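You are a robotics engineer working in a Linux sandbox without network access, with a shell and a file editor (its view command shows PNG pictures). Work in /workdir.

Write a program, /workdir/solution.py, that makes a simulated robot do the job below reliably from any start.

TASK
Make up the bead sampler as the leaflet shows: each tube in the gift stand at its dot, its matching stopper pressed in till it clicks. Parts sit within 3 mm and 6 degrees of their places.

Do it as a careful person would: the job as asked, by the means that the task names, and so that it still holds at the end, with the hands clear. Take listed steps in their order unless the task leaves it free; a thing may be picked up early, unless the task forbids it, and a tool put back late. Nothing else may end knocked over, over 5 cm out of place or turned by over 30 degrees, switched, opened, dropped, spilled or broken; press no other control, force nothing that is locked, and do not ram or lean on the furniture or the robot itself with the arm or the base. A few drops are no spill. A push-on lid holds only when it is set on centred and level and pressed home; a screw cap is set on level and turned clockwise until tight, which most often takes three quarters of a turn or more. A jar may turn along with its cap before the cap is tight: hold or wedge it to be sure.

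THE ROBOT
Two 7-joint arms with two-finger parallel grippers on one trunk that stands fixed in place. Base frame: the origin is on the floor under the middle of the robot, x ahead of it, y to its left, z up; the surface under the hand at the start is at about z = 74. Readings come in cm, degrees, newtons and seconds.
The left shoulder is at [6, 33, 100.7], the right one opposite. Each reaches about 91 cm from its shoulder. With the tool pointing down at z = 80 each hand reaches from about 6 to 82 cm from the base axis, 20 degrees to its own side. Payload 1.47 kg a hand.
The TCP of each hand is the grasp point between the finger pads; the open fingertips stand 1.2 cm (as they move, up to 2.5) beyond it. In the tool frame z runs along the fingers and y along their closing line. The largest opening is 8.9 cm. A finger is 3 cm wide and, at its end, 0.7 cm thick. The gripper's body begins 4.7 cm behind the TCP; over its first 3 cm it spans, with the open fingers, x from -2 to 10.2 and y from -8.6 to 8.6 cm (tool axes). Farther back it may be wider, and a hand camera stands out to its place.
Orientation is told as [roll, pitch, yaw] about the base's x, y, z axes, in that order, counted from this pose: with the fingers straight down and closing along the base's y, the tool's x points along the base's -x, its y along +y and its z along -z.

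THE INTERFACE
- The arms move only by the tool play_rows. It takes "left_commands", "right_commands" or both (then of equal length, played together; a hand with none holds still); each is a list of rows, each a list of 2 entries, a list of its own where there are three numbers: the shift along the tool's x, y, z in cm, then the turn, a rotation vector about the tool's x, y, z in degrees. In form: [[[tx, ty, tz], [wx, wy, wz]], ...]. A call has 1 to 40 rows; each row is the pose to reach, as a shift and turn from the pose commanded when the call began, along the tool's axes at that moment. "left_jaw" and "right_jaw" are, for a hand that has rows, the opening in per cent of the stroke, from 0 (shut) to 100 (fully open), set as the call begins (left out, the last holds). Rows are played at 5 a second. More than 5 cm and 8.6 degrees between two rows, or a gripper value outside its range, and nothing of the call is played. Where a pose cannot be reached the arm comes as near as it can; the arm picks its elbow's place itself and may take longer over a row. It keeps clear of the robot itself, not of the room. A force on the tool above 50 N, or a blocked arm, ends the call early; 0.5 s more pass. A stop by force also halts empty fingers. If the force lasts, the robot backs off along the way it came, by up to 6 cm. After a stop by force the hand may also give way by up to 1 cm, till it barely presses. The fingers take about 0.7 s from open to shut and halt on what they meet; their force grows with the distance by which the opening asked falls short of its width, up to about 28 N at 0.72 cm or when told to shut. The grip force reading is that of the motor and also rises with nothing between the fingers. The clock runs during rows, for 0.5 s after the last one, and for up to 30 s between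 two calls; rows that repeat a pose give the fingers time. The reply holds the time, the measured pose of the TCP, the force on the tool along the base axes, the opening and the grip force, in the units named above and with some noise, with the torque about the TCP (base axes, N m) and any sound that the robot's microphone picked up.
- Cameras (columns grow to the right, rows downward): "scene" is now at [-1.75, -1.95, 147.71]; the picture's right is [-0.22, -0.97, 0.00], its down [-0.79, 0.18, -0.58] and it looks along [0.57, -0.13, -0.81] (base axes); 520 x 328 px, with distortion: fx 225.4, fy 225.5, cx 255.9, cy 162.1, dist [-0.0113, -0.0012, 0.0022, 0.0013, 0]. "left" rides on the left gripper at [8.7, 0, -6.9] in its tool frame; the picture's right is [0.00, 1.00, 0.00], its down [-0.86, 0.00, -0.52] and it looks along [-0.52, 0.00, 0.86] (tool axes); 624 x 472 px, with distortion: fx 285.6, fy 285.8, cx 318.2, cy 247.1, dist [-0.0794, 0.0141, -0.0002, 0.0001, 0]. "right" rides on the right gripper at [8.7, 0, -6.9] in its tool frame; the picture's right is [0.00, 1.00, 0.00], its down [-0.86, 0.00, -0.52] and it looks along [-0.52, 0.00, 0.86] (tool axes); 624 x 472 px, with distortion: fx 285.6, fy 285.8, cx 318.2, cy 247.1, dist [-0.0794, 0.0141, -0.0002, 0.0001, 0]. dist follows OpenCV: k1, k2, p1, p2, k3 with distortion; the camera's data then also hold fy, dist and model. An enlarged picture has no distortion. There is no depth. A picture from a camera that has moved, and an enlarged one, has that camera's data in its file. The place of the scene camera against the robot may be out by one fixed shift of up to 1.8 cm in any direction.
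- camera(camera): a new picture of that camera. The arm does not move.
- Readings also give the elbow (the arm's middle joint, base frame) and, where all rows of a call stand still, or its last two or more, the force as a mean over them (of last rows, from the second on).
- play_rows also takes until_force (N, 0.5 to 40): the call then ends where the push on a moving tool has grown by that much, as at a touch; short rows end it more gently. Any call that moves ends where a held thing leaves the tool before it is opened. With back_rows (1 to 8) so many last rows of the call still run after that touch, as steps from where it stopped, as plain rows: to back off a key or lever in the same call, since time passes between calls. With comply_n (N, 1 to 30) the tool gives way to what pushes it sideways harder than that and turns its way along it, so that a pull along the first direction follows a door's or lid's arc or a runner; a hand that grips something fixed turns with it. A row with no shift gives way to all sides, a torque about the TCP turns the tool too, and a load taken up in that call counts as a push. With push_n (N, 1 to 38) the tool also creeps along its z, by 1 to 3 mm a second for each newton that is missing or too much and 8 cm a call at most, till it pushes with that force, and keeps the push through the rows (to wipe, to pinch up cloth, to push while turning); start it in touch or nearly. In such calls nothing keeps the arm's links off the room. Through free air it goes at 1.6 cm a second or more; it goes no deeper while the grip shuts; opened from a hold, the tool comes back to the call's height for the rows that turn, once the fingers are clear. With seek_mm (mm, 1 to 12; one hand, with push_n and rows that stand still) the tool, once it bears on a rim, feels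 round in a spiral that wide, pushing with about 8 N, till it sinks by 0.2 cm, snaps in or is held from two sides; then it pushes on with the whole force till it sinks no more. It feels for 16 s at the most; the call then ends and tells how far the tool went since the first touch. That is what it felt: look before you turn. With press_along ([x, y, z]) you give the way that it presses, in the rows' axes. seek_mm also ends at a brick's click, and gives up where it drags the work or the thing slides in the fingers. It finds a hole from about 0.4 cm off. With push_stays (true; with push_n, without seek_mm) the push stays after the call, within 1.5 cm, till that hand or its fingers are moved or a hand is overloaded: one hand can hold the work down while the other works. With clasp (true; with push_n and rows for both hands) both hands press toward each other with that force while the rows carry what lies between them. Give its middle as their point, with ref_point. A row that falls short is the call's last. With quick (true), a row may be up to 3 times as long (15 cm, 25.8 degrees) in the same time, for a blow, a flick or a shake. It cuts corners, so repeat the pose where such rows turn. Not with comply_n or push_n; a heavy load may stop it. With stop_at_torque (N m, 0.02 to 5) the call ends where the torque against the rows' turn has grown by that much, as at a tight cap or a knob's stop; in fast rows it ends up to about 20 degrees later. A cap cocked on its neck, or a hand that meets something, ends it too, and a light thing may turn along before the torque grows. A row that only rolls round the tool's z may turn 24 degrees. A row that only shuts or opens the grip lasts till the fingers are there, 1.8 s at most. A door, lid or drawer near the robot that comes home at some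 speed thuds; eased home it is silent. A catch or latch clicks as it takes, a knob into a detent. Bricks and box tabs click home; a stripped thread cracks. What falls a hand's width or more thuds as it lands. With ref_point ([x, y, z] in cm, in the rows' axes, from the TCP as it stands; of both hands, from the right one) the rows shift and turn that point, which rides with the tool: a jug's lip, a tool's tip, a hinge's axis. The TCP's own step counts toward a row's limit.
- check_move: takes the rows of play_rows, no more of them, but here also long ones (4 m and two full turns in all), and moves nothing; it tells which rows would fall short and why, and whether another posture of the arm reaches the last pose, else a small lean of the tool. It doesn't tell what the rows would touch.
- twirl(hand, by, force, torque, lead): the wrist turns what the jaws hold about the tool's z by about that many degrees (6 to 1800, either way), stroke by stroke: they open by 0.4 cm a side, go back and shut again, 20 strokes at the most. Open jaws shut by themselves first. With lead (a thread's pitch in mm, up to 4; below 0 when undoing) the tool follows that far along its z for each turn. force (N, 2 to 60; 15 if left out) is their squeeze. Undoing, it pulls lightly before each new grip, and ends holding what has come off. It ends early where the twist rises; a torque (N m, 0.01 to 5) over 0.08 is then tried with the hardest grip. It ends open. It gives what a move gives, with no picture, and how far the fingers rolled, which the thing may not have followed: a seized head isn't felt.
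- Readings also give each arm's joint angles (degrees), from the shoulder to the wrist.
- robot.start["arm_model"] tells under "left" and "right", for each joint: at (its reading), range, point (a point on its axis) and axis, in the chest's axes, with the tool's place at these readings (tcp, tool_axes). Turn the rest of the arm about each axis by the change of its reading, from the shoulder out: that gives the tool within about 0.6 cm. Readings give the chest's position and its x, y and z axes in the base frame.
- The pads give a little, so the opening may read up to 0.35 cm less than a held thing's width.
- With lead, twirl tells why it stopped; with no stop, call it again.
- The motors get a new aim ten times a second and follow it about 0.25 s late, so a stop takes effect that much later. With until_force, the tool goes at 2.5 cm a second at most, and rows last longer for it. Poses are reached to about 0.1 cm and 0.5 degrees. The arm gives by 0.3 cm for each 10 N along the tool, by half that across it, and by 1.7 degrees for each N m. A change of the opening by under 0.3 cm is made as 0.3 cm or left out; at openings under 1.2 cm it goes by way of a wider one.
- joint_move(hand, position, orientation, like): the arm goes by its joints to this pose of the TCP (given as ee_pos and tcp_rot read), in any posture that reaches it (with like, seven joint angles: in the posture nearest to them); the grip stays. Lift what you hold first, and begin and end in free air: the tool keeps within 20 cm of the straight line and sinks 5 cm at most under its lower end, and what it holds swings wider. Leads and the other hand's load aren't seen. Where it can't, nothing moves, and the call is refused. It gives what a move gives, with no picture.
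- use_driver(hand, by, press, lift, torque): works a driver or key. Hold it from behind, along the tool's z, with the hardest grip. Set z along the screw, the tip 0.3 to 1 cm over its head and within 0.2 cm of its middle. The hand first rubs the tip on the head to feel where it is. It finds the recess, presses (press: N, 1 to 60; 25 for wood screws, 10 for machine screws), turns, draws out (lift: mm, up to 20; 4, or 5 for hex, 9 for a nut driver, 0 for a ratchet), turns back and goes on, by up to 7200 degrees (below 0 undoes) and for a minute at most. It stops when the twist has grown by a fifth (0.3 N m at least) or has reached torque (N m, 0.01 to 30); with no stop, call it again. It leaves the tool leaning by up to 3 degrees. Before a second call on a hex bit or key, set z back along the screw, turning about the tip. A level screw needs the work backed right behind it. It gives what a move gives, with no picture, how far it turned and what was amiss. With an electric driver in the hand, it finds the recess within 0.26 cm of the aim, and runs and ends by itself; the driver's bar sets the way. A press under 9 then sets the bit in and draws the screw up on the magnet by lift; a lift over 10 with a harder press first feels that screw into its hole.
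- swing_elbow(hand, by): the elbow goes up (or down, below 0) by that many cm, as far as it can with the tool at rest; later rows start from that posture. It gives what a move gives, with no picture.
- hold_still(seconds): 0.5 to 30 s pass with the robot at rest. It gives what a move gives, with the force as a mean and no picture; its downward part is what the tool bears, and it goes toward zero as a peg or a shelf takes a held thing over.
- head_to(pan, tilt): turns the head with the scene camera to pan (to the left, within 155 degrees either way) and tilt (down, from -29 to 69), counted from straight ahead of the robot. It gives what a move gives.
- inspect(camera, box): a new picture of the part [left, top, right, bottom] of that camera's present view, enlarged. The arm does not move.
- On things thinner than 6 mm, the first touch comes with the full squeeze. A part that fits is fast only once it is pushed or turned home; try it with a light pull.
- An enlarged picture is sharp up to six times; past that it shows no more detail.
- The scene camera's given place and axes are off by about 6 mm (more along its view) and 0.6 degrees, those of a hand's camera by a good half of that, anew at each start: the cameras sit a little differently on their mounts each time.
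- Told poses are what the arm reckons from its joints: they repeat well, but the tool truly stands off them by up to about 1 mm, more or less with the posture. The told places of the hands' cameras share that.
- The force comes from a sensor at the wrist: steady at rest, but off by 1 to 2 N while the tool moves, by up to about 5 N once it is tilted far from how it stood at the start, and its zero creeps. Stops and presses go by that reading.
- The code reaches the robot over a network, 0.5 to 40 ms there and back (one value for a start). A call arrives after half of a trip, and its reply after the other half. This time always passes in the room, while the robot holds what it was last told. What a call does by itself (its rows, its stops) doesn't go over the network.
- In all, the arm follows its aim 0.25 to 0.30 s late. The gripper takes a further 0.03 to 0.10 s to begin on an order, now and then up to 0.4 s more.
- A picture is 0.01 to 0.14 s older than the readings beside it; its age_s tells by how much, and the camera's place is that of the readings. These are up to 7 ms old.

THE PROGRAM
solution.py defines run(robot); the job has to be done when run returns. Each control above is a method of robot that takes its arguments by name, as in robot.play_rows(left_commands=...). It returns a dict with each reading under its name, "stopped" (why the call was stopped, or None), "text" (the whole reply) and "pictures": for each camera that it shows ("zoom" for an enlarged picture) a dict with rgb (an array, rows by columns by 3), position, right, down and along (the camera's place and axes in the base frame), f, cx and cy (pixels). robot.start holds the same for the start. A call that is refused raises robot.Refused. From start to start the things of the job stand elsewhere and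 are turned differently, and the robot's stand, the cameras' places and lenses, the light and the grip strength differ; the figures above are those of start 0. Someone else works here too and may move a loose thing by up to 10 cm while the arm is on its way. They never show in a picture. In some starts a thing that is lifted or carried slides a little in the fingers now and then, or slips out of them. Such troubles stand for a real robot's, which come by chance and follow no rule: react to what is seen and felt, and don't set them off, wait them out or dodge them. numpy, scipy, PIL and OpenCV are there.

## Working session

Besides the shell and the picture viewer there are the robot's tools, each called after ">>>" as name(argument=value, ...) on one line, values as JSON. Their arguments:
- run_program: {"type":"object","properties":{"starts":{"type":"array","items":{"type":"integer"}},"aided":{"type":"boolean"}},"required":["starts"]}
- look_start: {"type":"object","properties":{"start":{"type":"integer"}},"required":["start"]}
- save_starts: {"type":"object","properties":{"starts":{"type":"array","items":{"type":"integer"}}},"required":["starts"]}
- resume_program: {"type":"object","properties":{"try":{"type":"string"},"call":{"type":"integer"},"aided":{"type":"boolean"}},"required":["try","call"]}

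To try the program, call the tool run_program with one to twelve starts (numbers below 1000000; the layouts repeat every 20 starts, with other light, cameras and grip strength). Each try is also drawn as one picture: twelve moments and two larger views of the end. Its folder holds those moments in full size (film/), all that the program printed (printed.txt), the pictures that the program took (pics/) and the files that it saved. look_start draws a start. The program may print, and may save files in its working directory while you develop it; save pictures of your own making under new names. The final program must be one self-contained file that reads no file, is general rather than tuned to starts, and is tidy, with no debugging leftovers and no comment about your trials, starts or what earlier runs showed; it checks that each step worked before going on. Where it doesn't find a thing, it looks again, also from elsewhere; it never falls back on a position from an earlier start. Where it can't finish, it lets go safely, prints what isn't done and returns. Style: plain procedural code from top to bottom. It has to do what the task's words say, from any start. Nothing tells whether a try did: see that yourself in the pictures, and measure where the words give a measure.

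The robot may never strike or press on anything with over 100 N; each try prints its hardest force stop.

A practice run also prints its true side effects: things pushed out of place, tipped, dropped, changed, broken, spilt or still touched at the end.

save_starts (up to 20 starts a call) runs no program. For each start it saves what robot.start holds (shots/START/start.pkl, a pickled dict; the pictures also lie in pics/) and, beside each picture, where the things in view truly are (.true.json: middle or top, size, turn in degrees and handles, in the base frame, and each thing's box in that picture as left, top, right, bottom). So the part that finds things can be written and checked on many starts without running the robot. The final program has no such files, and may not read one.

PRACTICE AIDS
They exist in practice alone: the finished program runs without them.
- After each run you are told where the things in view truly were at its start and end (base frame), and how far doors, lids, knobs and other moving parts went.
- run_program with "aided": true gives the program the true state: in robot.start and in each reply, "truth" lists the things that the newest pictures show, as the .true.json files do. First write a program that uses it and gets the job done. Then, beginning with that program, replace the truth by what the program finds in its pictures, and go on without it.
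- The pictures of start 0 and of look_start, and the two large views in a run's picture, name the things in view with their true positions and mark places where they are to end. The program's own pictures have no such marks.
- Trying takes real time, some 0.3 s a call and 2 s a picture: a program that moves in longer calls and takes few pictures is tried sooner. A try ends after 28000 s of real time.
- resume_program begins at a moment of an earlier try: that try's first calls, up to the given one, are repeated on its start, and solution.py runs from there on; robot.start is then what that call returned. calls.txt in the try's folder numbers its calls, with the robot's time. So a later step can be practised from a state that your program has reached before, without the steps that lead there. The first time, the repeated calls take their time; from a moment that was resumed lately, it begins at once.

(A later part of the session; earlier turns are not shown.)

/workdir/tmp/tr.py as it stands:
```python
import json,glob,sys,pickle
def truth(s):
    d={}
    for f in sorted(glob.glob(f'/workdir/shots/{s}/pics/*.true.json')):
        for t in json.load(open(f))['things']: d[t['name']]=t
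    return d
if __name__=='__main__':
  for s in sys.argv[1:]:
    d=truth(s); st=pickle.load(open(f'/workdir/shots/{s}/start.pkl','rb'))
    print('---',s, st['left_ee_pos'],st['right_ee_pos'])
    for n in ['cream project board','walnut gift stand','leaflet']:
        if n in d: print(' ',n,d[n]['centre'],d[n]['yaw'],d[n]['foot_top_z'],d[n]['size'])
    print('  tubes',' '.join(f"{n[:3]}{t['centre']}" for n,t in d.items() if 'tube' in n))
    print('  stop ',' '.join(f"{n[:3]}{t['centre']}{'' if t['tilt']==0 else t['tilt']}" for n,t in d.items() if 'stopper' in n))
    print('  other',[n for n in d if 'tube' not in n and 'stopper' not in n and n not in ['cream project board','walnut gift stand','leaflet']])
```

```bash
cd /workdir; python3 tmp/tr.py 10 11 12 13 14 15 16 17 18 19; python3 -c "
import sys; sys.path.insert(0,'tmp')
from tr import truth
for s in range(20):
    for n,t in truth(s).items():
        if t['tilt']!=0 or (t['foot_top_z'][0]<75.1 and 'board' not in n and 'leaf' not in n): print(s,t)
"
```

```text
--- 10 [44.1, 67.81, 101.73] [42.37, -18.61, 102.56]
  cream project board [60.0, -7.0, 75.8] -90.0 [74.0, 77.6] [68.0, 30.0, 3.6]
  walnut gift stand [62.5, -7.0, 77.0] -90.0 [75.2, 78.8] [23.0, 7.8, 3.6]
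  tubes red[69.6, 21.6, 78.9] ora[57.1, 25.6, 78.9] yel[61.3, 11.8, 78.9] gre[69.8, 16.4, 78.9] blu[65.6, 28.3, 77.7]
  stop  red[60.1, -39.1, 76.2] ora[69.3, -26.1, 76.2] yel[62.0, -30.0, 76.2] gre[69.6, -32.6, 76.2] blu[51.4, -20.6, 76.2]
  other []
--- 11 [31.11, 64.2, 110.63] [47.71, -11.08, 103.18]
  cream project board [55.0, 3.0, 75.8] -90.0 [74.0, 77.6] [68.0, 30.0, 3.6]
  walnut gift stand [57.5, 3.0, 77.0] -90.0 [75.2, 78.8] [23.0, 7.8, 3.6]
  tubes red[64.8, 25.0, 78.9] ora[52.1, 33.1, 78.9] yel[45.5, 25.8, 78.9] gre[64.6, 18.4, 78.9] blu[64.3, 38.7, 77.7]
  stop  red[44.6, -22.9, 76.2] ora[62.4, -16.7, 76.2] yel[54.8, -18.4, 76.2] gre[59.7, -25.0, 76.2] blu[41.1, -12.7, 76.2]
  other []
--- 12 [41.89, 19.71, 105.73] [43.6, -15.56, 104.12]
  cream project board [45.0, -7.0, 75.8] -90.0 [74.0, 77.6] [68.0, 30.0, 3.6]
  walnut gift stand [47.5, -7.0, 77.0] -90.0 [75.2, 78.8] [23.0, 7.8, 3.6]
  leaflet [74.6, -17.8, 87.3] -92.0 [74.0, 100.5] [42.0, 19.3, 26.5]
  tubes red[51.5, 16.5, 79.2] ora[42.6, 24.9, 78.9] yel[33.2, 13.0, 78.9] gre[51.5, 11.0, 79.2] blu[51.1, 26.1, 78.9]
  stop  red[36.6, -35.3, 76.2] ora[51.0, -25.0, 76.2] yel[47.0, -30.0, 76.2] gre[54.1, -36.0, 76.2] blu[33.7, -27.8, 76.2]
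  other []
--- 13 [42.95, 17.34, 107.56] [45.89, -28.11, 102.93]
  cream project board [55.0, -12.0, 75.8] -90.0 [74.0, 77.6] [68.0, 30.0, 3.6]
  walnut gift stand [57.5, -12.0, 77.0] -90.0 [75.2, 78.8] [23.0, 7.8, 3.6]
  tubes red[64.6, 14.7, 78.9] ora[53.7, 19.9, 78.9] yel[48.9, 10.5, 78.9] gre[57.9, 6.5, 78.9] blu[64.2, 20.7, 78.9]
  stop  red[44.4, -42.4, 76.2] ora[57.5, -26.9, 76.2] yel[57.0, -35.0, 76.2] gre[62.3, -41.5, 76.2] blu[45.6, -24.7, 76.2]
  other []
--- 14 [34.67, 18.21, 110.09] [44.46, -12.94, 100.21]
  cream project board [55.0, -2.0, 75.8] -90.0 [74.0, 77.6] [68.0, 30.0, 3.6]
  walnut gift stand [57.5, -2.0, 77.0] -90.0 [75.2, 78.8] [23.0, 7.8, 3.6]
  tubes red[64.7, 23.0, 78.9] ora[52.9, 28.4, 78.9] yel[44.2, 21.1, 78.9] gre[61.5, 16.0, 79.2] blu[61.0, 31.2, 78.9]
  stop  red[55.3, -31.1, 76.2] ora[64.0, -13.3, 76.2] yel[57.6, -22.4, 76.2] gre[62.2, -27.7, 76.2] blu[50.6, -11.3, 76.2]
  other []
--- 15 [37.68, 10.64, 109.76] [40.24, -22.74, 107.5]
  cream project board [55.0, -12.0, 75.8] -90.0 [74.0, 77.6] [68.0, 30.0, 3.6]
  walnut gift stand [57.5, -12.0, 77.0] -90.0 [75.2, 78.8] [23.0, 7.8, 3.6]
  tubes red[61.5, 11.5, 79.2] ora[53.0, 14.2, 79.2] yel[47.5, 4.7, 78.9] gre[61.5, 6.0, 79.2] blu[61.7, 20.7, 78.9]
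  stop  red[52.6, -47.4, 75.0] ora[58.5, -27.5, 76.2] yel[58.0, -32.6, 76.2] gre[61.1, -45.0, 76.2] blu[44.0, -29.3, 76.2]
  other []
--- 16 [44.45, 12.98, 103.42] [49.91, -33.68, 103.35]
  cream project board [50.0, -12.0, 75.8] -90.0 [74.0, 77.6] [68.0, 30.0, 3.6]
  walnut gift stand [52.5, -12.0, 77.0] -90.0 [75.2, 78.8] [23.0, 7.8, 3.6]
  leaflet [77.4, -6.9, 87.3] -90.0 [74.0, 100.5] [42.0, 19.3, 26.5]
  tubes red[56.5, 11.5, 79.2] ora[49.7, 20.3, 78.9] yel[39.2, 10.7, 78.9] gre[56.5, 6.0, 79.2] blu[55.2, 23.2, 77.7]
  stop  red[45.9, -37.3, 76.2] ora[56.2, -27.9, 76.2] yel[50.9, -33.4, 76.2] gre[57.0, -40.0, 76.2] blu[42.2, -19.9, 76.2]
  other []
--- 17 [43.23, 16.49, 105.31] [26.81, -53.74, 108.26]
  cream project board [65.0, -7.0, 75.8] -90.0 [74.0, 77.6] [68.0, 30.0, 3.6]
  walnut gift stand [67.5, -7.0, 77.0] -90.0 [75.2, 78.8] [23.0, 7.8, 3.6]
  tubes red[71.5, 16.5, 79.2] ora[62.4, 26.9, 78.9] yel[62.8, 9.8, 78.9] gre[71.5, 11.0, 79.2] blu[71.1, 28.7, 77.7]
  stop  red[57.8, -34.4, 76.2] ora[72.7, -25.3, 76.2] yel[64.4, -30.9, 76.2] gre[71.3, -37.1, 76.2] blu[57.7, -19.0, 76.2]
  other []
--- 18 [44.87, 28.85, 102.91] [43.61, -15.35, 100.94]
  cream project board [50.0, 3.0, 75.8] -90.0 [74.0, 77.6] [68.0, 30.0, 3.6]
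  walnut gift stand [52.5, 3.0, 77.0] -90.0 [75.2, 78.8] [23.0, 7.8, 3.6]
  leaflet [78.5, 15.5, 87.3] -90.0 [74.0, 100.5] [42.0, 19.3, 26.5]
  tubes red[56.5, 26.5, 79.2] ora[40.6, 26.9, 78.9] yel[42.2, 19.3, 78.9] gre[56.5, 21.0, 79.2] blu[56.5, 32.0, 79.2]
  stop  red[41.2, -26.5, 76.2] ora[48.5, -19.1, 76.2] yel[54.5, -20.9, 76.2] gre[57.9, -25.3, 76.2] blu[36.4, -13.1, 76.2]
  other []
--- 19 [42.12, 19.22, 106.36] [41.84, -19.87, 106.68]
  cream project board [55.0, -2.0, 75.8] -90.0 [74.0, 77.6] [68.0, 30.0, 3.6]
  walnut gift stand [57.5, -2.0, 77.0] -90.0 [75.2, 78.8] [23.0, 7.8, 3.6]
  tubes red[61.5, 21.5, 79.2] ora[52.5, 28.8, 78.9] yel[46.1, 14.0, 78.9] gre[61.5, 16.0, 79.2] blu[60.5, 31.0, 78.9]
  stop  red[53.5, -41.0, 75.0]180 ora[64.9, -14.4, 76.2] yel[57.0, -25.0, 76.2] gre[59.8, -31.4, 76.2] blu[51.7, -23.0, 76.2]
  other []
6 {'name': 'green stopper', 'centre': [69.5, -42.7, 75.0], 'size': [2.4, 2.4, 2.1], 'yaw': -12.0, 'tilt': 0, 'foot_top_z': [74.0, 76.1], 'box': [324, 146, 330, 152]}
7 {'name': 'blue bead tube', 'centre': [69.8, 23.3, 77.7], 'size': [2.2, 2.2, 7.5], 'yaw': 110.0, 'tilt': 0, 'foot_top_z': [74.0, 81.5], 'box': [162, 162, 170, 170]}
8 {'name': 'green stopper', 'centre': [59.9, -34.4, 75.0], 'size': [2.4, 2.4, 2.1], 'yaw': -16.0, 'tilt': 0, 'foot_top_z': [74.0, 76.1], 'box': [351, 157, 359, 165]}
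9 {'name': 'blue bead tube', 'centre': [51.6, 37.2, 75.1], 'size': [2.2, 2.2, 7.5], 'yaw': -179.0, 'tilt': 90, 'foot_top_z': [74.0, 76.3], 'box': [168, 151, 186, 157]}
10 {'name': 'blue bead tube', 'centre': [65.6, 28.3, 77.7], 'size': [2.2, 2.2, 7.5], 'yaw': 141.0, 'tilt': 0, 'foot_top_z': [74.0, 81.5], 'box': [188, 150, 197, 164]}
11 {'name': 'blue bead tube', 'centre': [64.3, 38.7, 77.7], 'size': [2.2, 2.2, 7.5], 'yaw': -158.0, 'tilt': 0, 'foot_top_z': [74.0, 81.5], 'box': [167, 130, 177, 145]}
15 {'name': 'red stopper', 'centre': [52.6, -47.4, 75.0], 'size': [2.4, 2.4, 2.1], 'yaw': 155.0, 'tilt': 0, 'foot_top_z': [74.0, 76.1], 'box': [352, 148, 360, 156]}
16 {'name': 'blue bead tube', 'centre': [55.2, 23.2, 77.7], 'size': [2.2, 2.2, 7.5], 'yaw': -76.0, 'tilt': 0, 'foot_top_z': [74.0, 81.5], 'box': [171, 143, 182, 161]}
17 {'name': 'blue bead tube', 'centre': [71.1, 28.7, 77.7], 'size': [2.2, 2.2, 7.5], 'yaw': 129.0, 'tilt': 0, 'foot_top_z': [74.0, 81.5], 'box': [158, 207, 166, 217]}
19 {'name': 'red stopper', 'centre': [53.5, -41.0, 75.0], 'size': [2.4, 2.4, 2.1], 'yaw': 144.0, 'tilt': 180, 'foot_top_z': [74.0, 76.1], 'box': [369, 164, 376, 171]}
```

View /workdir/tmp/m8.png

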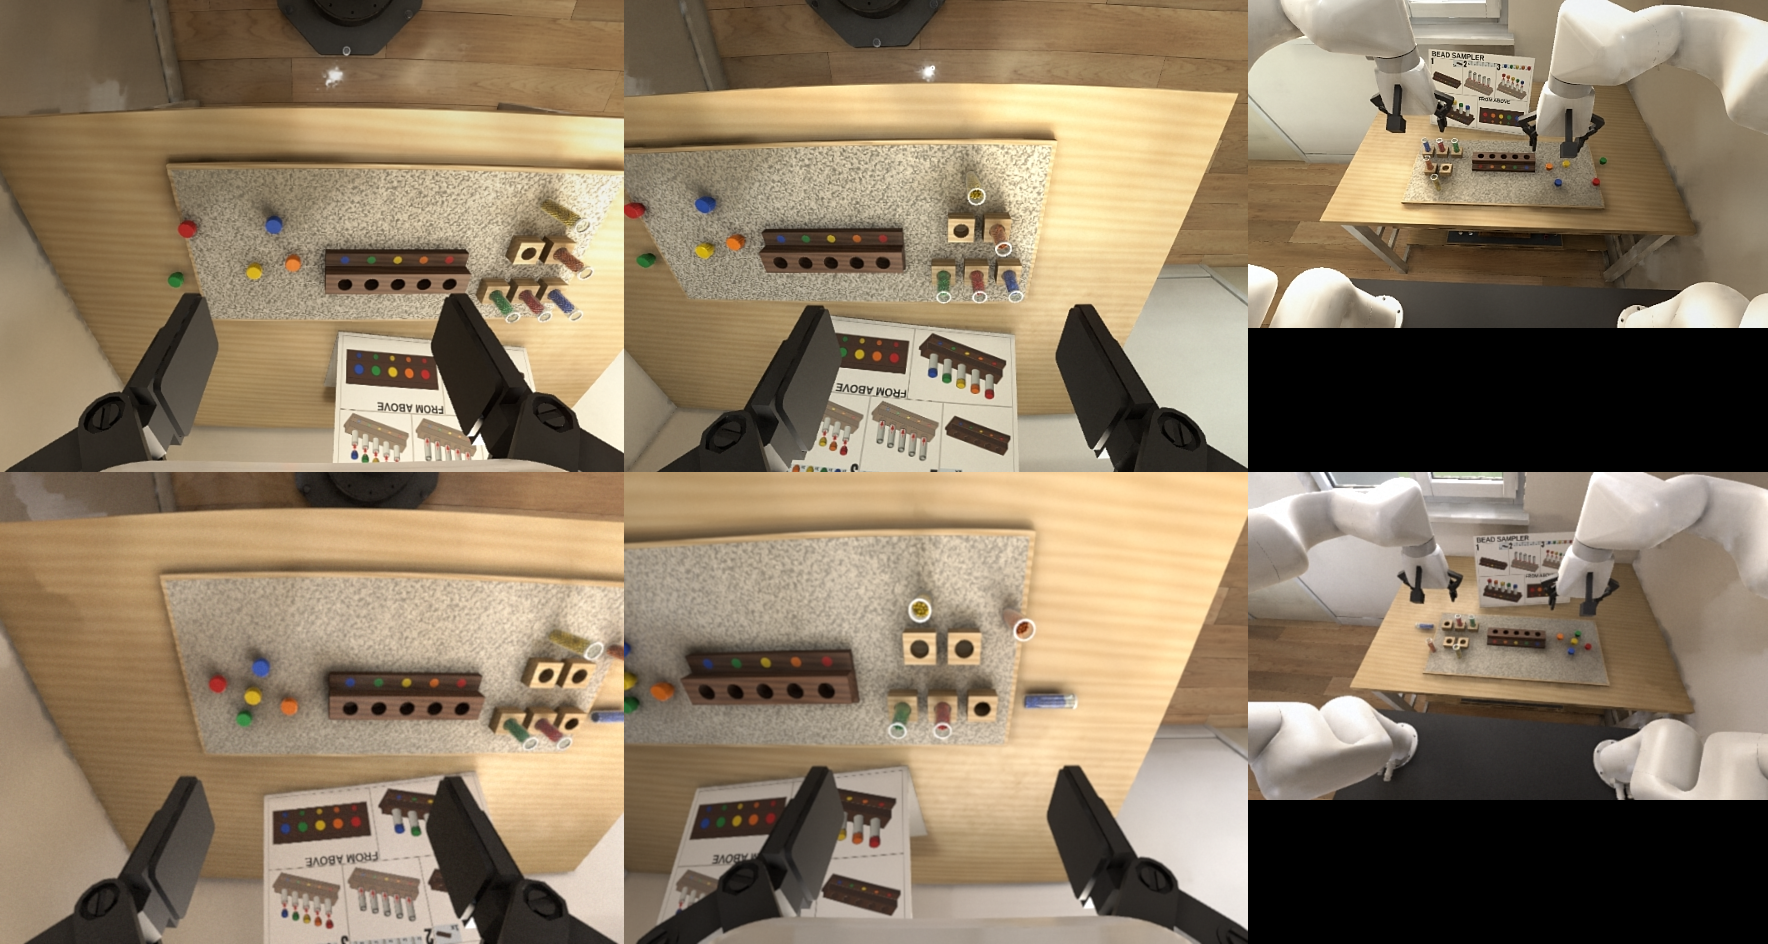

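```bash
cd /workdir; cat > lib0.py <<'E'
import numpy as np, math
from scipy.spatial.transform import Rotation as Rot
R0=np.diag([-1.,1.,-1.])
S={}
def rot(rpy): return Rot.from_euler('xyz',rpy,degrees=True).as_matrix()@R0
def pose(h): return np.array(S['r'][h+'_ee_pos'],float), rot(S['r'][h+'_tcp_rot'])
def rows_to(h,p,R,step=4.0,astep=8.0):
    p0,Rc=pose(h)
    d=Rc.T@(np.array(p,float)-p0); w=Rot.from_matrix(Rc.T@R).as_rotvec(degrees=True)
    n=max(1,math.ceil(np.linalg.norm(d)/step),math.ceil(np.linalg.norm(w)/astep))
    return [[list(d*k/n),list(w*k/n)] for k in range(1,n+1)]
def go(robot,h,p,R,jaw=None,step=4.0,hold=1,**kw):
    rows=rows_to(h,p,R,step); rows+= [rows[-1]]*hold
    a={h+'_commands':rows[:40]}
    if jaw is not None: a[h+'_jaw']=jaw
    S['r']=robot.play_rows(**a,**kw); return S['r']
def show(h,tag=''):
    r=S['r']; print(tag,r['time'],r[h+'_ee_pos'],r[h+'_tcp_rot'],'F',r[h+'_wrist_force'],'T',r[h+'_ft_torque'],'gap',r[h+'_finger_gap'],r[h+'_finger_force'],'stop',r['stopped'],'pics',list(r.get('pictures',{})))
def tr(r,name):
    T=r['truth']
    return [t for t in T if t['name']==name]
E
cat lib0.py > solution.py; cat >> solution.py <<'E'
def run(robot):
    S['r']=robot.start
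    print(robot.start['truth'])
    go(robot,'left',[35,35,105],rot([0,0,0])); show('left'); print(S['r']['text'])
    go(robot,'right',[35,-40,105],rot([0,0,0])); show('right')
    r=robot.camera(camera='scene'); print(r['text'])
    r=robot.inspect(camera='scene',box=[190,20,340,130]); print(r['text'])
    print({k:v for k,v in r['pictures']['zoom'].items() if k!='rgb'}, r['pictures']['zoom']['rgb'].shape)
    go(robot,'right',[53.5,-41,84],rot([0,0,0])); show('right')
    r=robot.camera(camera='right')
    r=robot.inspect(camera='right',box=[240,170,400,290])
    print({k:v for k,v in r['pictures']['zoom'].items() if k!='rgb'}, r['pictures']['zoom']['rgb'].shape)
    go(robot,'right',[53.5,-41,88],rot([0,-30,0])); show('right')
    r=robot.camera(camera='right')
    go(robot,'right',[53.5,-30,84],rot([0,-30,0])); show('right')
    r=robot.camera(camera='right')
    r=robot.inspect(camera='right',box=[240,170,400,290])
    go(robot,'right',[53.5,-30,100],rot([0,0,0])); show('right')
    go(robot,'right',[57,-2,100],rot([0,0,0])); show('right')
    go(robot,'right',[57,-2,88],rot([0,0,0])); show('right')
    r=robot.camera(camera='right')
    go(robot,'right',[57,-2,100],rot([0,0,0])); show('right')
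    go(robot,'right',[35,-40,105],rot([0,0,0])); show('right')
    go(robot,'left',[55,22,105],rot([0,0,0])); show('left')
    go(robot,'left',[58,22,90],rot([0,0,0])); show('left')
    r=robot.camera(camera='left')
    r=robot.inspect(camera='left',box=[200,150,440,330])
    go(robot,'left',[55,22,105],rot([0,0,0])); show('left')
E
```

```text
(no output)
```

>>> run_program(starts=[19], aided=true)

```text
start 19: the program ran to its end; ended at 24 s after 23 calls; force stops 0; side effects: none; picture: runs/004_start19/film.png
truly, at the start (base frame, cm): red bead tube middle [61.5, 21.5, 79.2], turned -90.0 degrees; orange bead tube middle [52.5, 28.8, 78.9], turned -173.0 degrees; yellow bead tube middle [46.1, 14.0, 78.9], turned 126.0 degrees; green bead tube middle [61.5, 16.0, 79.2], turned -90.0 degrees; blue bead tube middle [60.5, 31.0, 78.9], turned -29.0 degrees; red stopper middle [53.5, -41.0, 75.0], turned 144.0 degrees; orange stopper middle [64.9, -14.4, 76.2], turned -53.0 degrees; yellow stopper middle [57.0, -25.0, 76.2], turned -90.0 degrees; green stopper middle [59.8, -31.4, 76.2], turned 52.0 degrees; blue stopper middle [51.7, -23.0, 76.2], turned 12.0 degrees; walnut gift stand middle [57.5, -2.0, 77.0], turned -90.0 degrees; cream project board middle [55.0, -2.0, 75.8], turned -90.0 degrees
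truly, at the end (base frame, cm): red bead tube middle [61.5, 21.5, 79.2], turned -90.0 degrees; orange bead tube middle [52.5, 28.8, 78.9], turned -173.0 degrees; yellow bead tube middle [46.1, 14.0, 78.9], turned 126.0 degrees; green bead tube middle [61.5, 16.0, 79.2], turned -90.0 degrees; blue bead tube middle [60.5, 31.0, 78.9], turned -29.0 degrees; red stopper middle [53.5, -41.0, 75.0], turned 144.0 degrees; orange stopper middle [64.9, -14.4, 76.2], turned -53.0 degrees; yellow stopper middle [57.0, -25.0, 76.2], turned -90.0 degrees; green stopper middle [59.8, -31.4, 76.2], turned 52.0 degrees; blue stopper middle [51.7, -23.0, 76.2], turned 12.0 degrees; walnut gift stand middle [57.5, -2.0, 77.0], turned -90.0 degrees; cream project board middle [55.0, -2.0, 75.8], turned -90.0 degrees
0.01, 100.71]
chest axes: [[1.0, 0.0001, 0.0], [-0.0001, 1.0, 0.0], [0.0, 0.0, 1.0]]
head pan, tilt: [1.5, 52.0]
 3.6 [36.35, -35.81, 105.27] [0.0, -0.1, 0.1] F [0.0, 0.0, -0.1] T [0.01, -0.01, 0.01] gap 8.87 0.1 stop stopped in row 7 (right hand): the arm was blocked (forearm on something outside); the commanded pose is now the measured one pics []
taken
2.94 times; it has an f, cx and cy of its own
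{'position': array([ -1.21,   0.26, 148.07]), 'right': array([ 2.670e-02, -9.996e-01,  2.000e-04]), 'down': array([-0.7876, -0.0211, -0.6158]), 'along': array([ 0.6156,  0.0163, -0.7879]), 'f': 698.5, 'cx': 233.5, 'cy': 421.7, 'age_s': 0.029} (327, 520, 3)
 5.5 [49.36, -39.95, 89.02] [0.0, 1.1, -0.3] F [-0.6, -0.5, 0.1] T [0.06, -0.06, 0.0] gap 8.87 0.1 stop stopped in row 7 (right hand): the arm was blocked; the commanded pose is now the measured one pics []
{'position': array([ 40.82, -39.96,  96.32]), 'right': array([ 3.9e-03,  1.0e+00, -8.0e-04]), 'down': array([ 0.8657, -0.0031,  0.5004]), 'along': array([ 0.5004, -0.0026, -0.8658]), 'f': 1100.6, 'cx': 304.8, 'cy': 302.4, 'age_s': 0.041} (471, 624, 3)
 7.2 [49.67, -39.63, 89.0] [-0.1, -0.8, 0.0] F [0.1, -0.1, 0.0] T [0.01, 0.01, 0.0] gap 8.87 0.1 stop stopped in row 2 (right hand): the arm was blocked; the commanded pose is now the measured one pics []
 8.8 [53.44, -29.98, 83.98] [0.2, -30.0, -0.2] F [0.1, -0.1, -0.1] T [0.02, 0.0, 0.02] gap 8.87 0.1 stop None pics []
 10.7 [53.57, -29.95, 100.02] [0.1, 0.0, 0.1] F [0.0, 0.0, 0.0] T [0.01, -0.01, 0.01] gap 8.87 0.1 stop None pics []
 13.1 [56.92, -1.98, 99.91] [-0.1, 0.2, 0.0] F [-0.2, 0.1, -0.1] T [-0.01, -0.02, -0.01] gap 8.87 0.1 stop None pics []
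 14.4 [57.08, -2.11, 87.96] [-0.3, -0.2, 0.0] F [-0.1, -0.1, 0.2] T [0.01, -0.02, 0.0] gap 8.87 0.0 stop None pics []
 16.0 [57.03, -2.01, 99.99] [0.0, 0.0, 0.0] F [-0.3, 0.2, 0.0] T [-0.02, -0.03, 0.0] gap 8.87 0.1 stop None pics []
 18.7 [39.48, -31.96, 104.02] [0.3, -0.4, 0.4] F [0.0, -0.2, -0.5] T [0.03, -0.01, 0.01] gap 8.87 0.0 stop stopped in row 12 (right hand): the arm was blocked (forearm on something outside); the commanded pose is now the measured one pics []
 20.7 [55.05, 22.0, 105.03] [0.0, 0.0, 0.1] F [-0.3, -0.3, 0.0] T [0.04, -0.06, 0.01] gap 8.87 0.1 stop None pics []
 22.2 [57.97, 22.02, 90.0] [0.0, 0.0, 0.1] F [0.0, -0.3, 0.1] T [0.04, 0.0, 0.01] gap 8.87 0.0 stop None pics []
 23.8 [54.97, 21.98, 105.04] [0.0, -0.1, 0.1] F [0.2, 0.0, 0.1] T [0.0, 0.03, 0.0] gap 8.87 0.0 stop None pics []
```

```bash
cd /workdir; ls runs/004_start19 runs/004_start19/*/; cat runs/004_start19/calls.txt | cut -c1-250; head -c 6000 runs/004_start19/printed.txt | tail -c 2500
```

```text
runs/004_start19:
calls.txt
film
film.png
pics
printed.txt
solution.py

runs/004_start19/film/:
00_0s.png
01_0s.png
02_4s.png
03_4s.png
04_9s.png
05_9s.png
06_14s.png
07_14s.png
08_21s.png
09_21s.png
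10_24s.png
11_24s.png

runs/004_start19/pics/:
000_left.json
000_left.png
000_right.json
000_right.png
000_scene.json
000_scene.png
003_scene.json
003_scene.png
004_zoom.json
004_zoom.png
006_right.json
006_right.png
007_zoom.json
007_zoom.png
009_right.json
009_right.png
012_right.json
012_right.png
013_zoom.json
013_zoom.png
018_right.json
018_right.png
024_left.json
024_left.png
025_zoom.json
025_zoom.png
1 1.8 s play_rows
2 3.6 s play_rows
3 3.6 s camera
4 3.6 s inspect
5 5.5 s play_rows
6 5.5 s camera
7 5.5 s inspect
8 7.2 s play_rows
9 7.2 s camera
10 8.8 s play_rows
11 8.8 s camera
12 8.8 s inspect
13 10.7 s play_rows
14 13.1 s play_rows
15 14.4 s play_rows
16 14.4 s camera
17 16.0 s play_rows
18 18.7 s play_rows
19 20.7 s play_rows
20 22.2 s play_rows
21 22.2 s camera
22 22.3 s inspect
23 23.8 s play_rows
0.01, 100.71]
chest axes: [[1.0, 0.0001, 0.0], [-0.0001, 1.0, 0.0], [0.0, 0.0, 1.0]]
head pan, tilt: [1.5, 52.0]
 3.6 [36.35, -35.81, 105.27] [0.0, -0.1, 0.1] F [0.0, 0.0, -0.1] T [0.01, -0.01, 0.01] gap 8.87 0.1 stop stopped in row 7 (right hand): the arm was blocked (forearm on something outside); the commanded pose is now the measured one pics []
taken
2.94 times; it has an f, cx and cy of its own
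{'position': array([ -1.21,   0.26, 148.07]), 'right': array([ 2.670e-02, -9.996e-01,  2.000e-04]), 'down': array([-0.7876, -0.0211, -0.6158]), 'along': array([ 0.6156,  0.0163, -0.7879]), 'f': 698.5, 'cx': 233.5, 'cy': 421.7, 'age_s': 0.029} (327, 520, 3)
 5.5 [49.36, -39.95, 89.02] [0.0, 1.1, -0.3] F [-0.6, -0.5, 0.1] T [0.06, -0.06, 0.0] gap 8.87 0.1 stop stopped in row 7 (right hand): the arm was blocked; the commanded pose is now the measured one pics []
{'position': array([ 40.82, -39.96,  96.32]), 'right': array([ 3.9e-03,  1.0e+00, -8.0e-04]), 'down': array([ 0.8657, -0.0031,  0.5004]), 'along': array([ 0.5004, -0.0026, -0.8658]), 'f': 1100.6, 'cx': 304.8, 'cy': 302.4, 'age_s': 0.041} (471, 624, 3)
 7.2 [49.67, -39.63, 89.0] [-0.1, -0.8, 0.0] F [0.1, -0.1, 0.0] T [0.01, 0.01, 0.0] gap 8.87 0.1 stop stopped in row 2 (right hand): the arm was blocked; the commanded pose is now the measured one pics []
 8.8 [53.44, -29.98, 83.98] [0.2, -30.0, -0.2] F [0.1, -0.1, -0.1] T [0.02, 0.0, 0.02] gap 8.87 0.1 stop None pics []
 10.7 [53.57, -29.95, 100.02] [0.1, 0.0, 0.1] F [0.0, 0.0, 0.0] T [0.01, -0.01, 0.01] gap 8.87 0.1 stop None pics []
 13.1 [56.92, -1.98, 99.91] [-0.1, 0.2, 0.0] F [-0.2, 0.1, -0.1] T [-0.01, -0.02, -0.01] gap 8.87 0.1 stop None pics []
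 14.4 [57.08, -2.11, 87.96] [-0.3, -0.2, 0.0] F [-0.1, -0.1, 0.2] T [0.01, -0.02, 0.0] gap 8.87 0.0 stop None pics []
 16.0 [57.03, -2.01, 99.99] [0.0, 0.0, 0.0] F [-0.3, 0.2, 0.0] T [-0.02, -0.03, 0.0] gap 8.87 0.1 stop None pics []
 18.7 [39.48, -31.96, 104.02] [0.3, -0.4, 0.4] F [0.0, -0.2, -0.5] T [0.03, -0.01, 0.01] gap 8.87 0.0 stop stopped in row 12 (right hand): the arm was blocked (forearm on something outside); the commanded pose is now the measured one pics []
 20.7 [55.05, 22.0, 105.03] [0.0, 0.0, 0.1] F [-0.3, -0.3, 0.0] T [0.04, -0.06, 0.01] gap 8.87 0.1 stop None pics []
 22.2 [57.97, 22.02, 90.0] [0.0, 0.0, 0.1] F [0.0, -0.3, 0.1] T [0.04, 0.0, 0.01] gap 8.87 0.0 stop None pics []
 23.8 [54.97, 21.98, 105.04] [0.0, -0.1, 0.1] F [0.2, 0.0, 0.1] T [0.0, 0.03, 0.0] gap 8.87 0.0 stop None pics []
```

View /workdir/runs/004_start19/film.png

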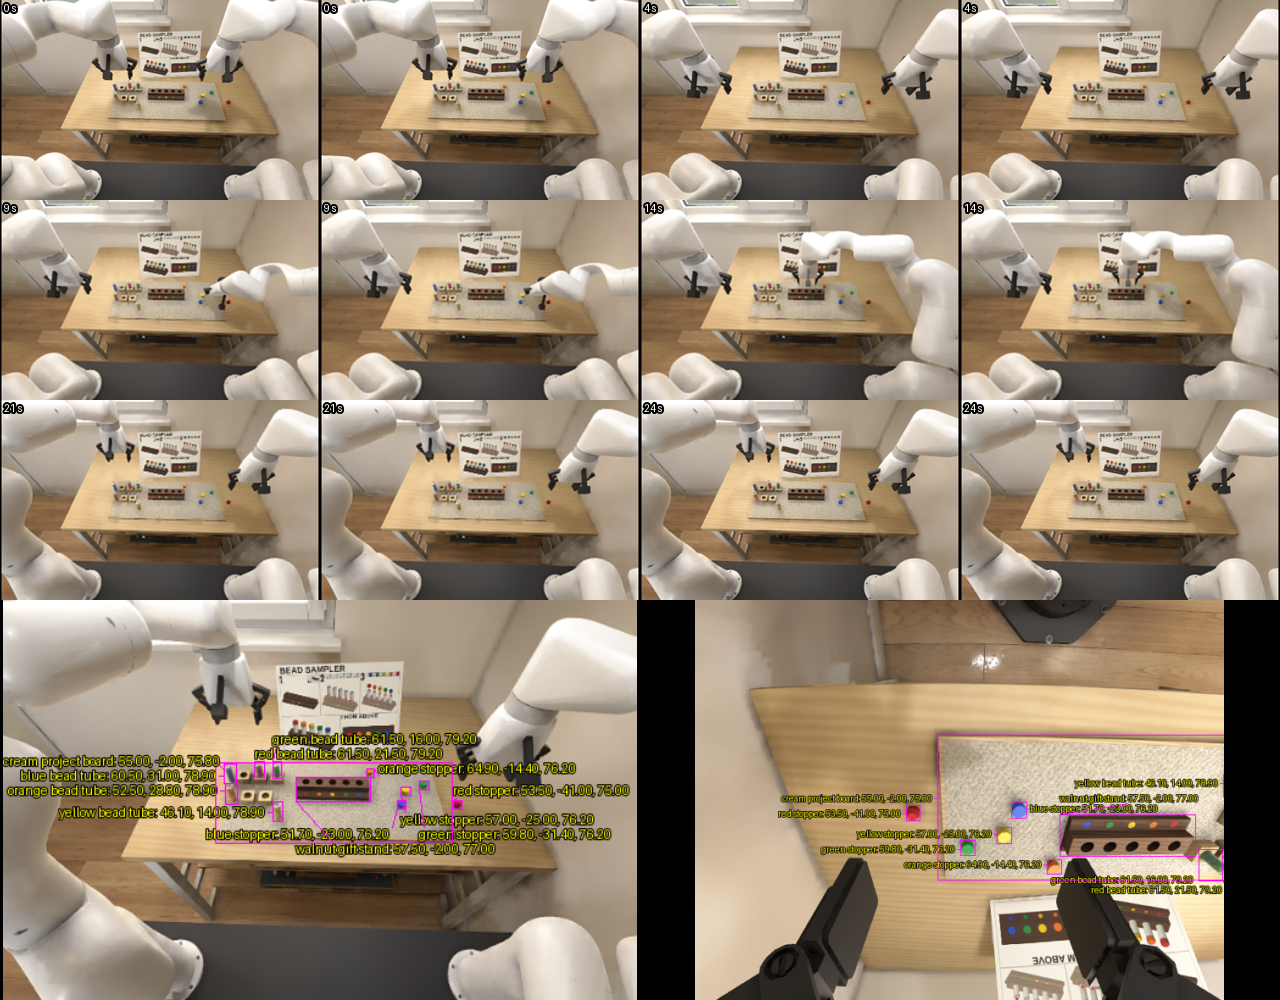

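```bash
cd /workdir; cat > tmp/mont.py <<'E'
import sys
from PIL import Image, ImageDraw
out=sys.argv[1]; cols=int(sys.argv[2]); sc=float(sys.argv[3]); fs=sys.argv[4:]
ims=[Image.open(f).convert('RGB') for f in fs]
w=int(max(i.width for i in ims)*sc); h=int(max(i.height for i in ims)*sc)
W=Image.new('RGB',(w*cols,h*((len(ims)+cols-1)//cols)))
for k,(i,f) in enumerate(zip(ims,fs)):
    i=i.resize((int(i.width*sc),int(i.height*sc)),Image.LANCZOS)
    ImageDraw.Draw(i).text((3,3),'/'.join(f.split('/')[-3::2]) if f.count('/')>1 else f,fill=(255,0,255))
    W.paste(i,(w*(k%cols),h*(k//cols)))
W.save(out)
E
cd runs/004_start19/pics; python3 ../../../tmp/mont.py ../../../tmp/a.png 3 1 004_zoom.png 007_zoom.png 012_right.png 013_zoom.png 018_right.png 024_left.png 025_zoom.png 006_right.png
```

```text
(no output)
```

View /workdir/tmp/a.png

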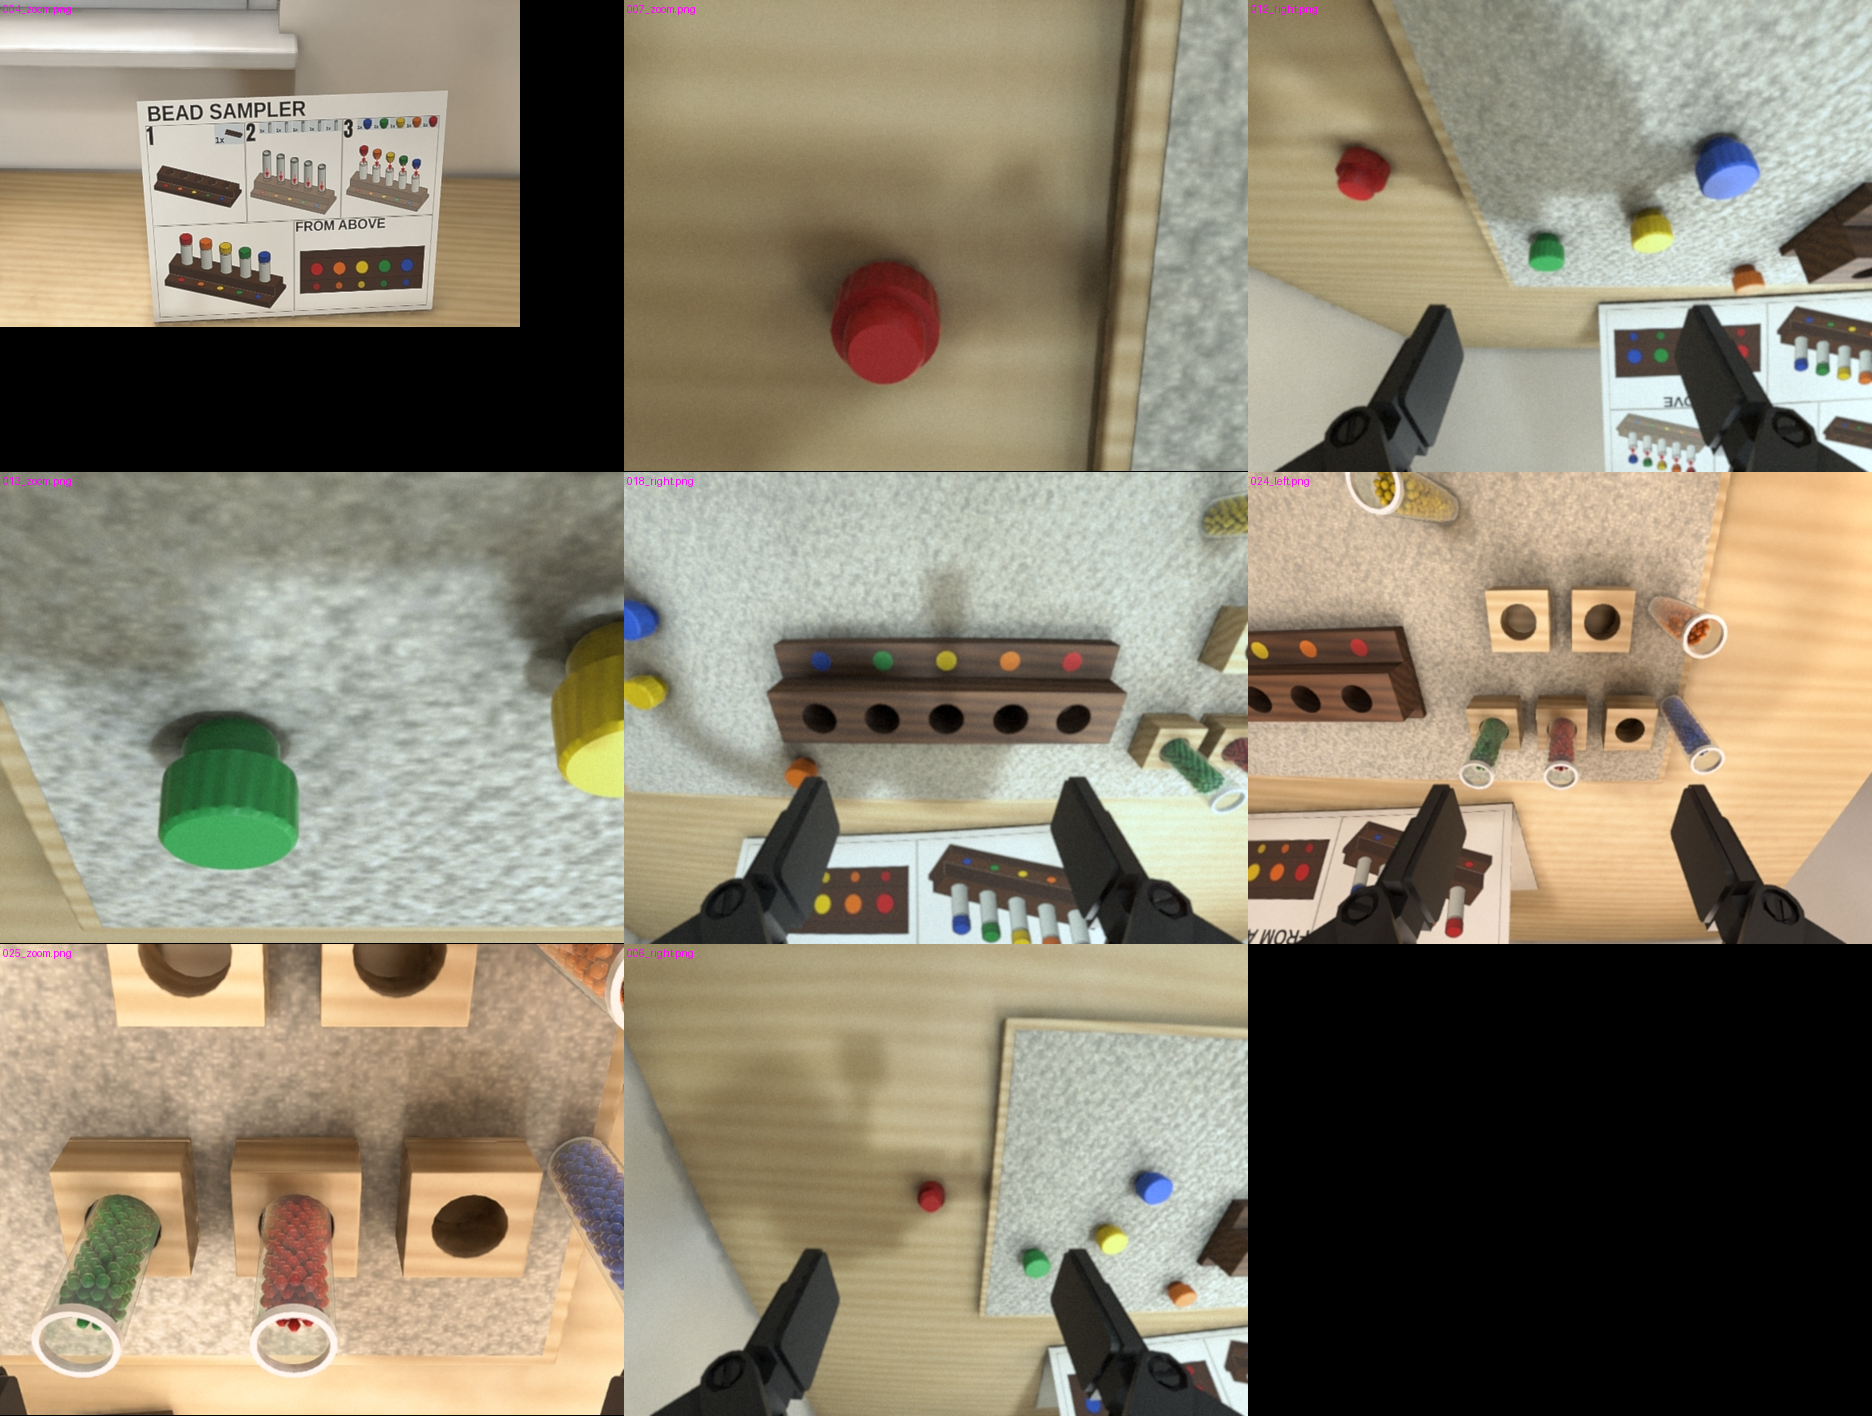

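```bash
cd /workdir; cat > tmp/geo.py <<'E'
import json, numpy as np, cv2
from PIL import Image
def load(f):
    c=json.load(open(f+'.json')); c={k:(np.array(v) if isinstance(v,list) else v) for k,v in c.items()}
    c['rgb']=np.array(Image.open(f+'.png').convert('RGB')); return c
def K(c): return np.array([[c['f'],0,c['cx']],[0,c.get('fy',c['f']),c['cy']],[0,0,1.]])
def rays(c,uv):
    uv=np.array(uv,float).reshape(-1,1,2)
    n=cv2.undistortPoints(uv,K(c),np.array(c.get('dist',np.zeros(5)),float)).reshape(-1,2)
    return n[:,:1]*c['right']+n[:,1:]*c['down']+c['along']
def onz(c,uv,z):
    d=rays(c,uv); t=(z-c['position'][2])/d[:,2]; return c['position']+d*t[:,None]
def proj(c,P):
    P=np.array(P,float); sh=P.shape[:-1]; q=(P.reshape(-1,3)-c['position'])@np.array([c['right'],c['down'],c['along']]).T
    x=q[:,0]/q[:,2]; y=q[:,1]/q[:,2]; k1,k2,p1,p2,k3=c.get('dist',np.zeros(5)); r=x*x+y*y
    g=1+k1*r+k2*r*r+k3*r**3
    u=x*g+2*p1*x*y+p2*(r+2*x*x); v=y*g+p1*(r+2*y*y)+2*p2*x*y
    return np.stack([u*c['f']+c['cx'],v*c.get('fy',c['f'])+c['cy']],1).reshape(*sh,2)
def ortho(c,z,x0,x1,y0,y1,ppc):
    xs=x1-np.arange(int((x1-x0)*ppc))/ppc; ys=y1-np.arange(int((y1-y0)*ppc))/ppc
    X,Y=np.meshgrid(xs,ys,indexing='ij'); uv=proj(c,np.stack([X,Y,np.full_like(X,z)],-1)).astype(np.float32)
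    return cv2.remap(c['rgb'],uv[...,0],uv[...,1],cv2.INTER_CUBIC)
E
cd tmp; python3 -c "
from geo import *
c=load('../shots/4/pics/000_right'); print('table corner',onz(c,[[17,100],[128,400]],74))
c=load('../shots/4/pics/000_scene'); print('table corner',onz(c,[[1708-1248,211],[1312-1248,234],[1632-1248,78],[1376-1248,72]],74))
c=load('../shots/4/pics/000_right'); print('wall/floor',onz(c,[[180,5],[190,85]],0))
c=load('../runs/004_start19/pics/018_right')
P=onz(c,[[820-624,718-472],[882-624,718-472],[946-624,718-472],[1010-624,718-472],[1074-624,718-472]],78.8);print(P)
P=onz(c,[[929-624,718-472],[964-624,718-472]],78.8);print(P)
for z in (76.2,76.6,77): print(z,onz(c,[[820-624,661-472],[882-624,661-472],[946-624,661-472],[1010-624,661-472],[1072-624,661-472]],z))
print(onz(c,[[768-624,690-472],[1127-624,692-472],[782-624,741-472],[1110-624,742-472]],78.8))
c=load('../runs/004_start19/pics/024_left')
print(onz(c,[[1485-1248,590-472],[1550-1248,590-472],[1491-1248,651-472],[1550-1248,651-472],[1518-1248,621-472],[1602-1248,621-472],[1630-1248,730-472]],77.6))
"; cd ..; python3 tmp/mont.py tmp/a.png 3 1 shots/{8,11,18,17,15,7}/pics/000_scene.png
```

```text
table corner [[ 32.83349718 -66.94919804  74.        ]
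 [109.12774391 -77.43957519  74.        ]]
table corner [[ 33.53399586 -65.84187286  74.        ]
 [ 34.01283378  53.12640878  74.        ]
 [102.40548633 -67.35133012  74.        ]
 [115.54690196  52.97941069  74.        ]]
wall/floor [[ 8.43370290e+00 -6.90725534e+01 -1.42108547e-14]
 [ 3.28040990e+01 -7.03037240e+01  0.00000000e+00]]
[[ 58.20371754 -10.48467132  78.8       ]
 [ 58.18862235  -6.24086464  78.8       ]
 [ 58.17321393  -1.96591866  78.8       ]
 [ 58.1575923    2.30396656  78.8       ]
 [ 58.14141191   6.67138862  78.8       ]]
[[58.17731238 -3.09675681 78.8       ]
 [58.1688576  -0.76890435 78.8       ]]
76.2 [[ 55.1121183  -10.79545423  76.2       ]
 [ 55.1472772   -6.40517841  76.2       ]
 [ 55.15097328  -1.97100998  76.2       ]
 [ 55.1217424    2.45839546  76.2       ]
 [ 55.06160248   6.8342266   76.2       ]]
76.6 [[ 54.96941309 -10.61219076  76.6       ]
 [ 55.0038267   -6.31497854  76.6       ]
 [ 55.00744444  -1.97480415  76.6       ]
 [ 54.97883318   2.36070822  76.6       ]
 [ 54.91996809   6.64378195  76.6       ]]
77 [[ 54.82670788 -10.42892729  77.        ]
 [ 54.8603762   -6.22477868  77.        ]
 [ 54.86391559  -1.97859832  77.        ]
 [ 54.83592396   2.26302098  77.        ]
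 [ 54.7783337    6.45333729  77.        ]]
[[ 56.09782752 -13.51147514  78.8       ]
 [ 56.16351652   9.76250404  78.8       ]
 [ 60.14821006 -13.7613501   78.8       ]
 [ 60.14209907   9.84680174  78.8       ]]
[[51.38445196 16.90147277 77.6       ]
 [51.41742957 20.99420727 77.6       ]
 [55.34725001 16.80548648 77.6       ]
 [55.35885657 20.90177222 77.6       ]
 [53.32368681 18.84450091 77.6       ]
 [53.31261997 24.36429581 77.6       ]
 [61.84587597 27.1900396  77.6       ]]
```

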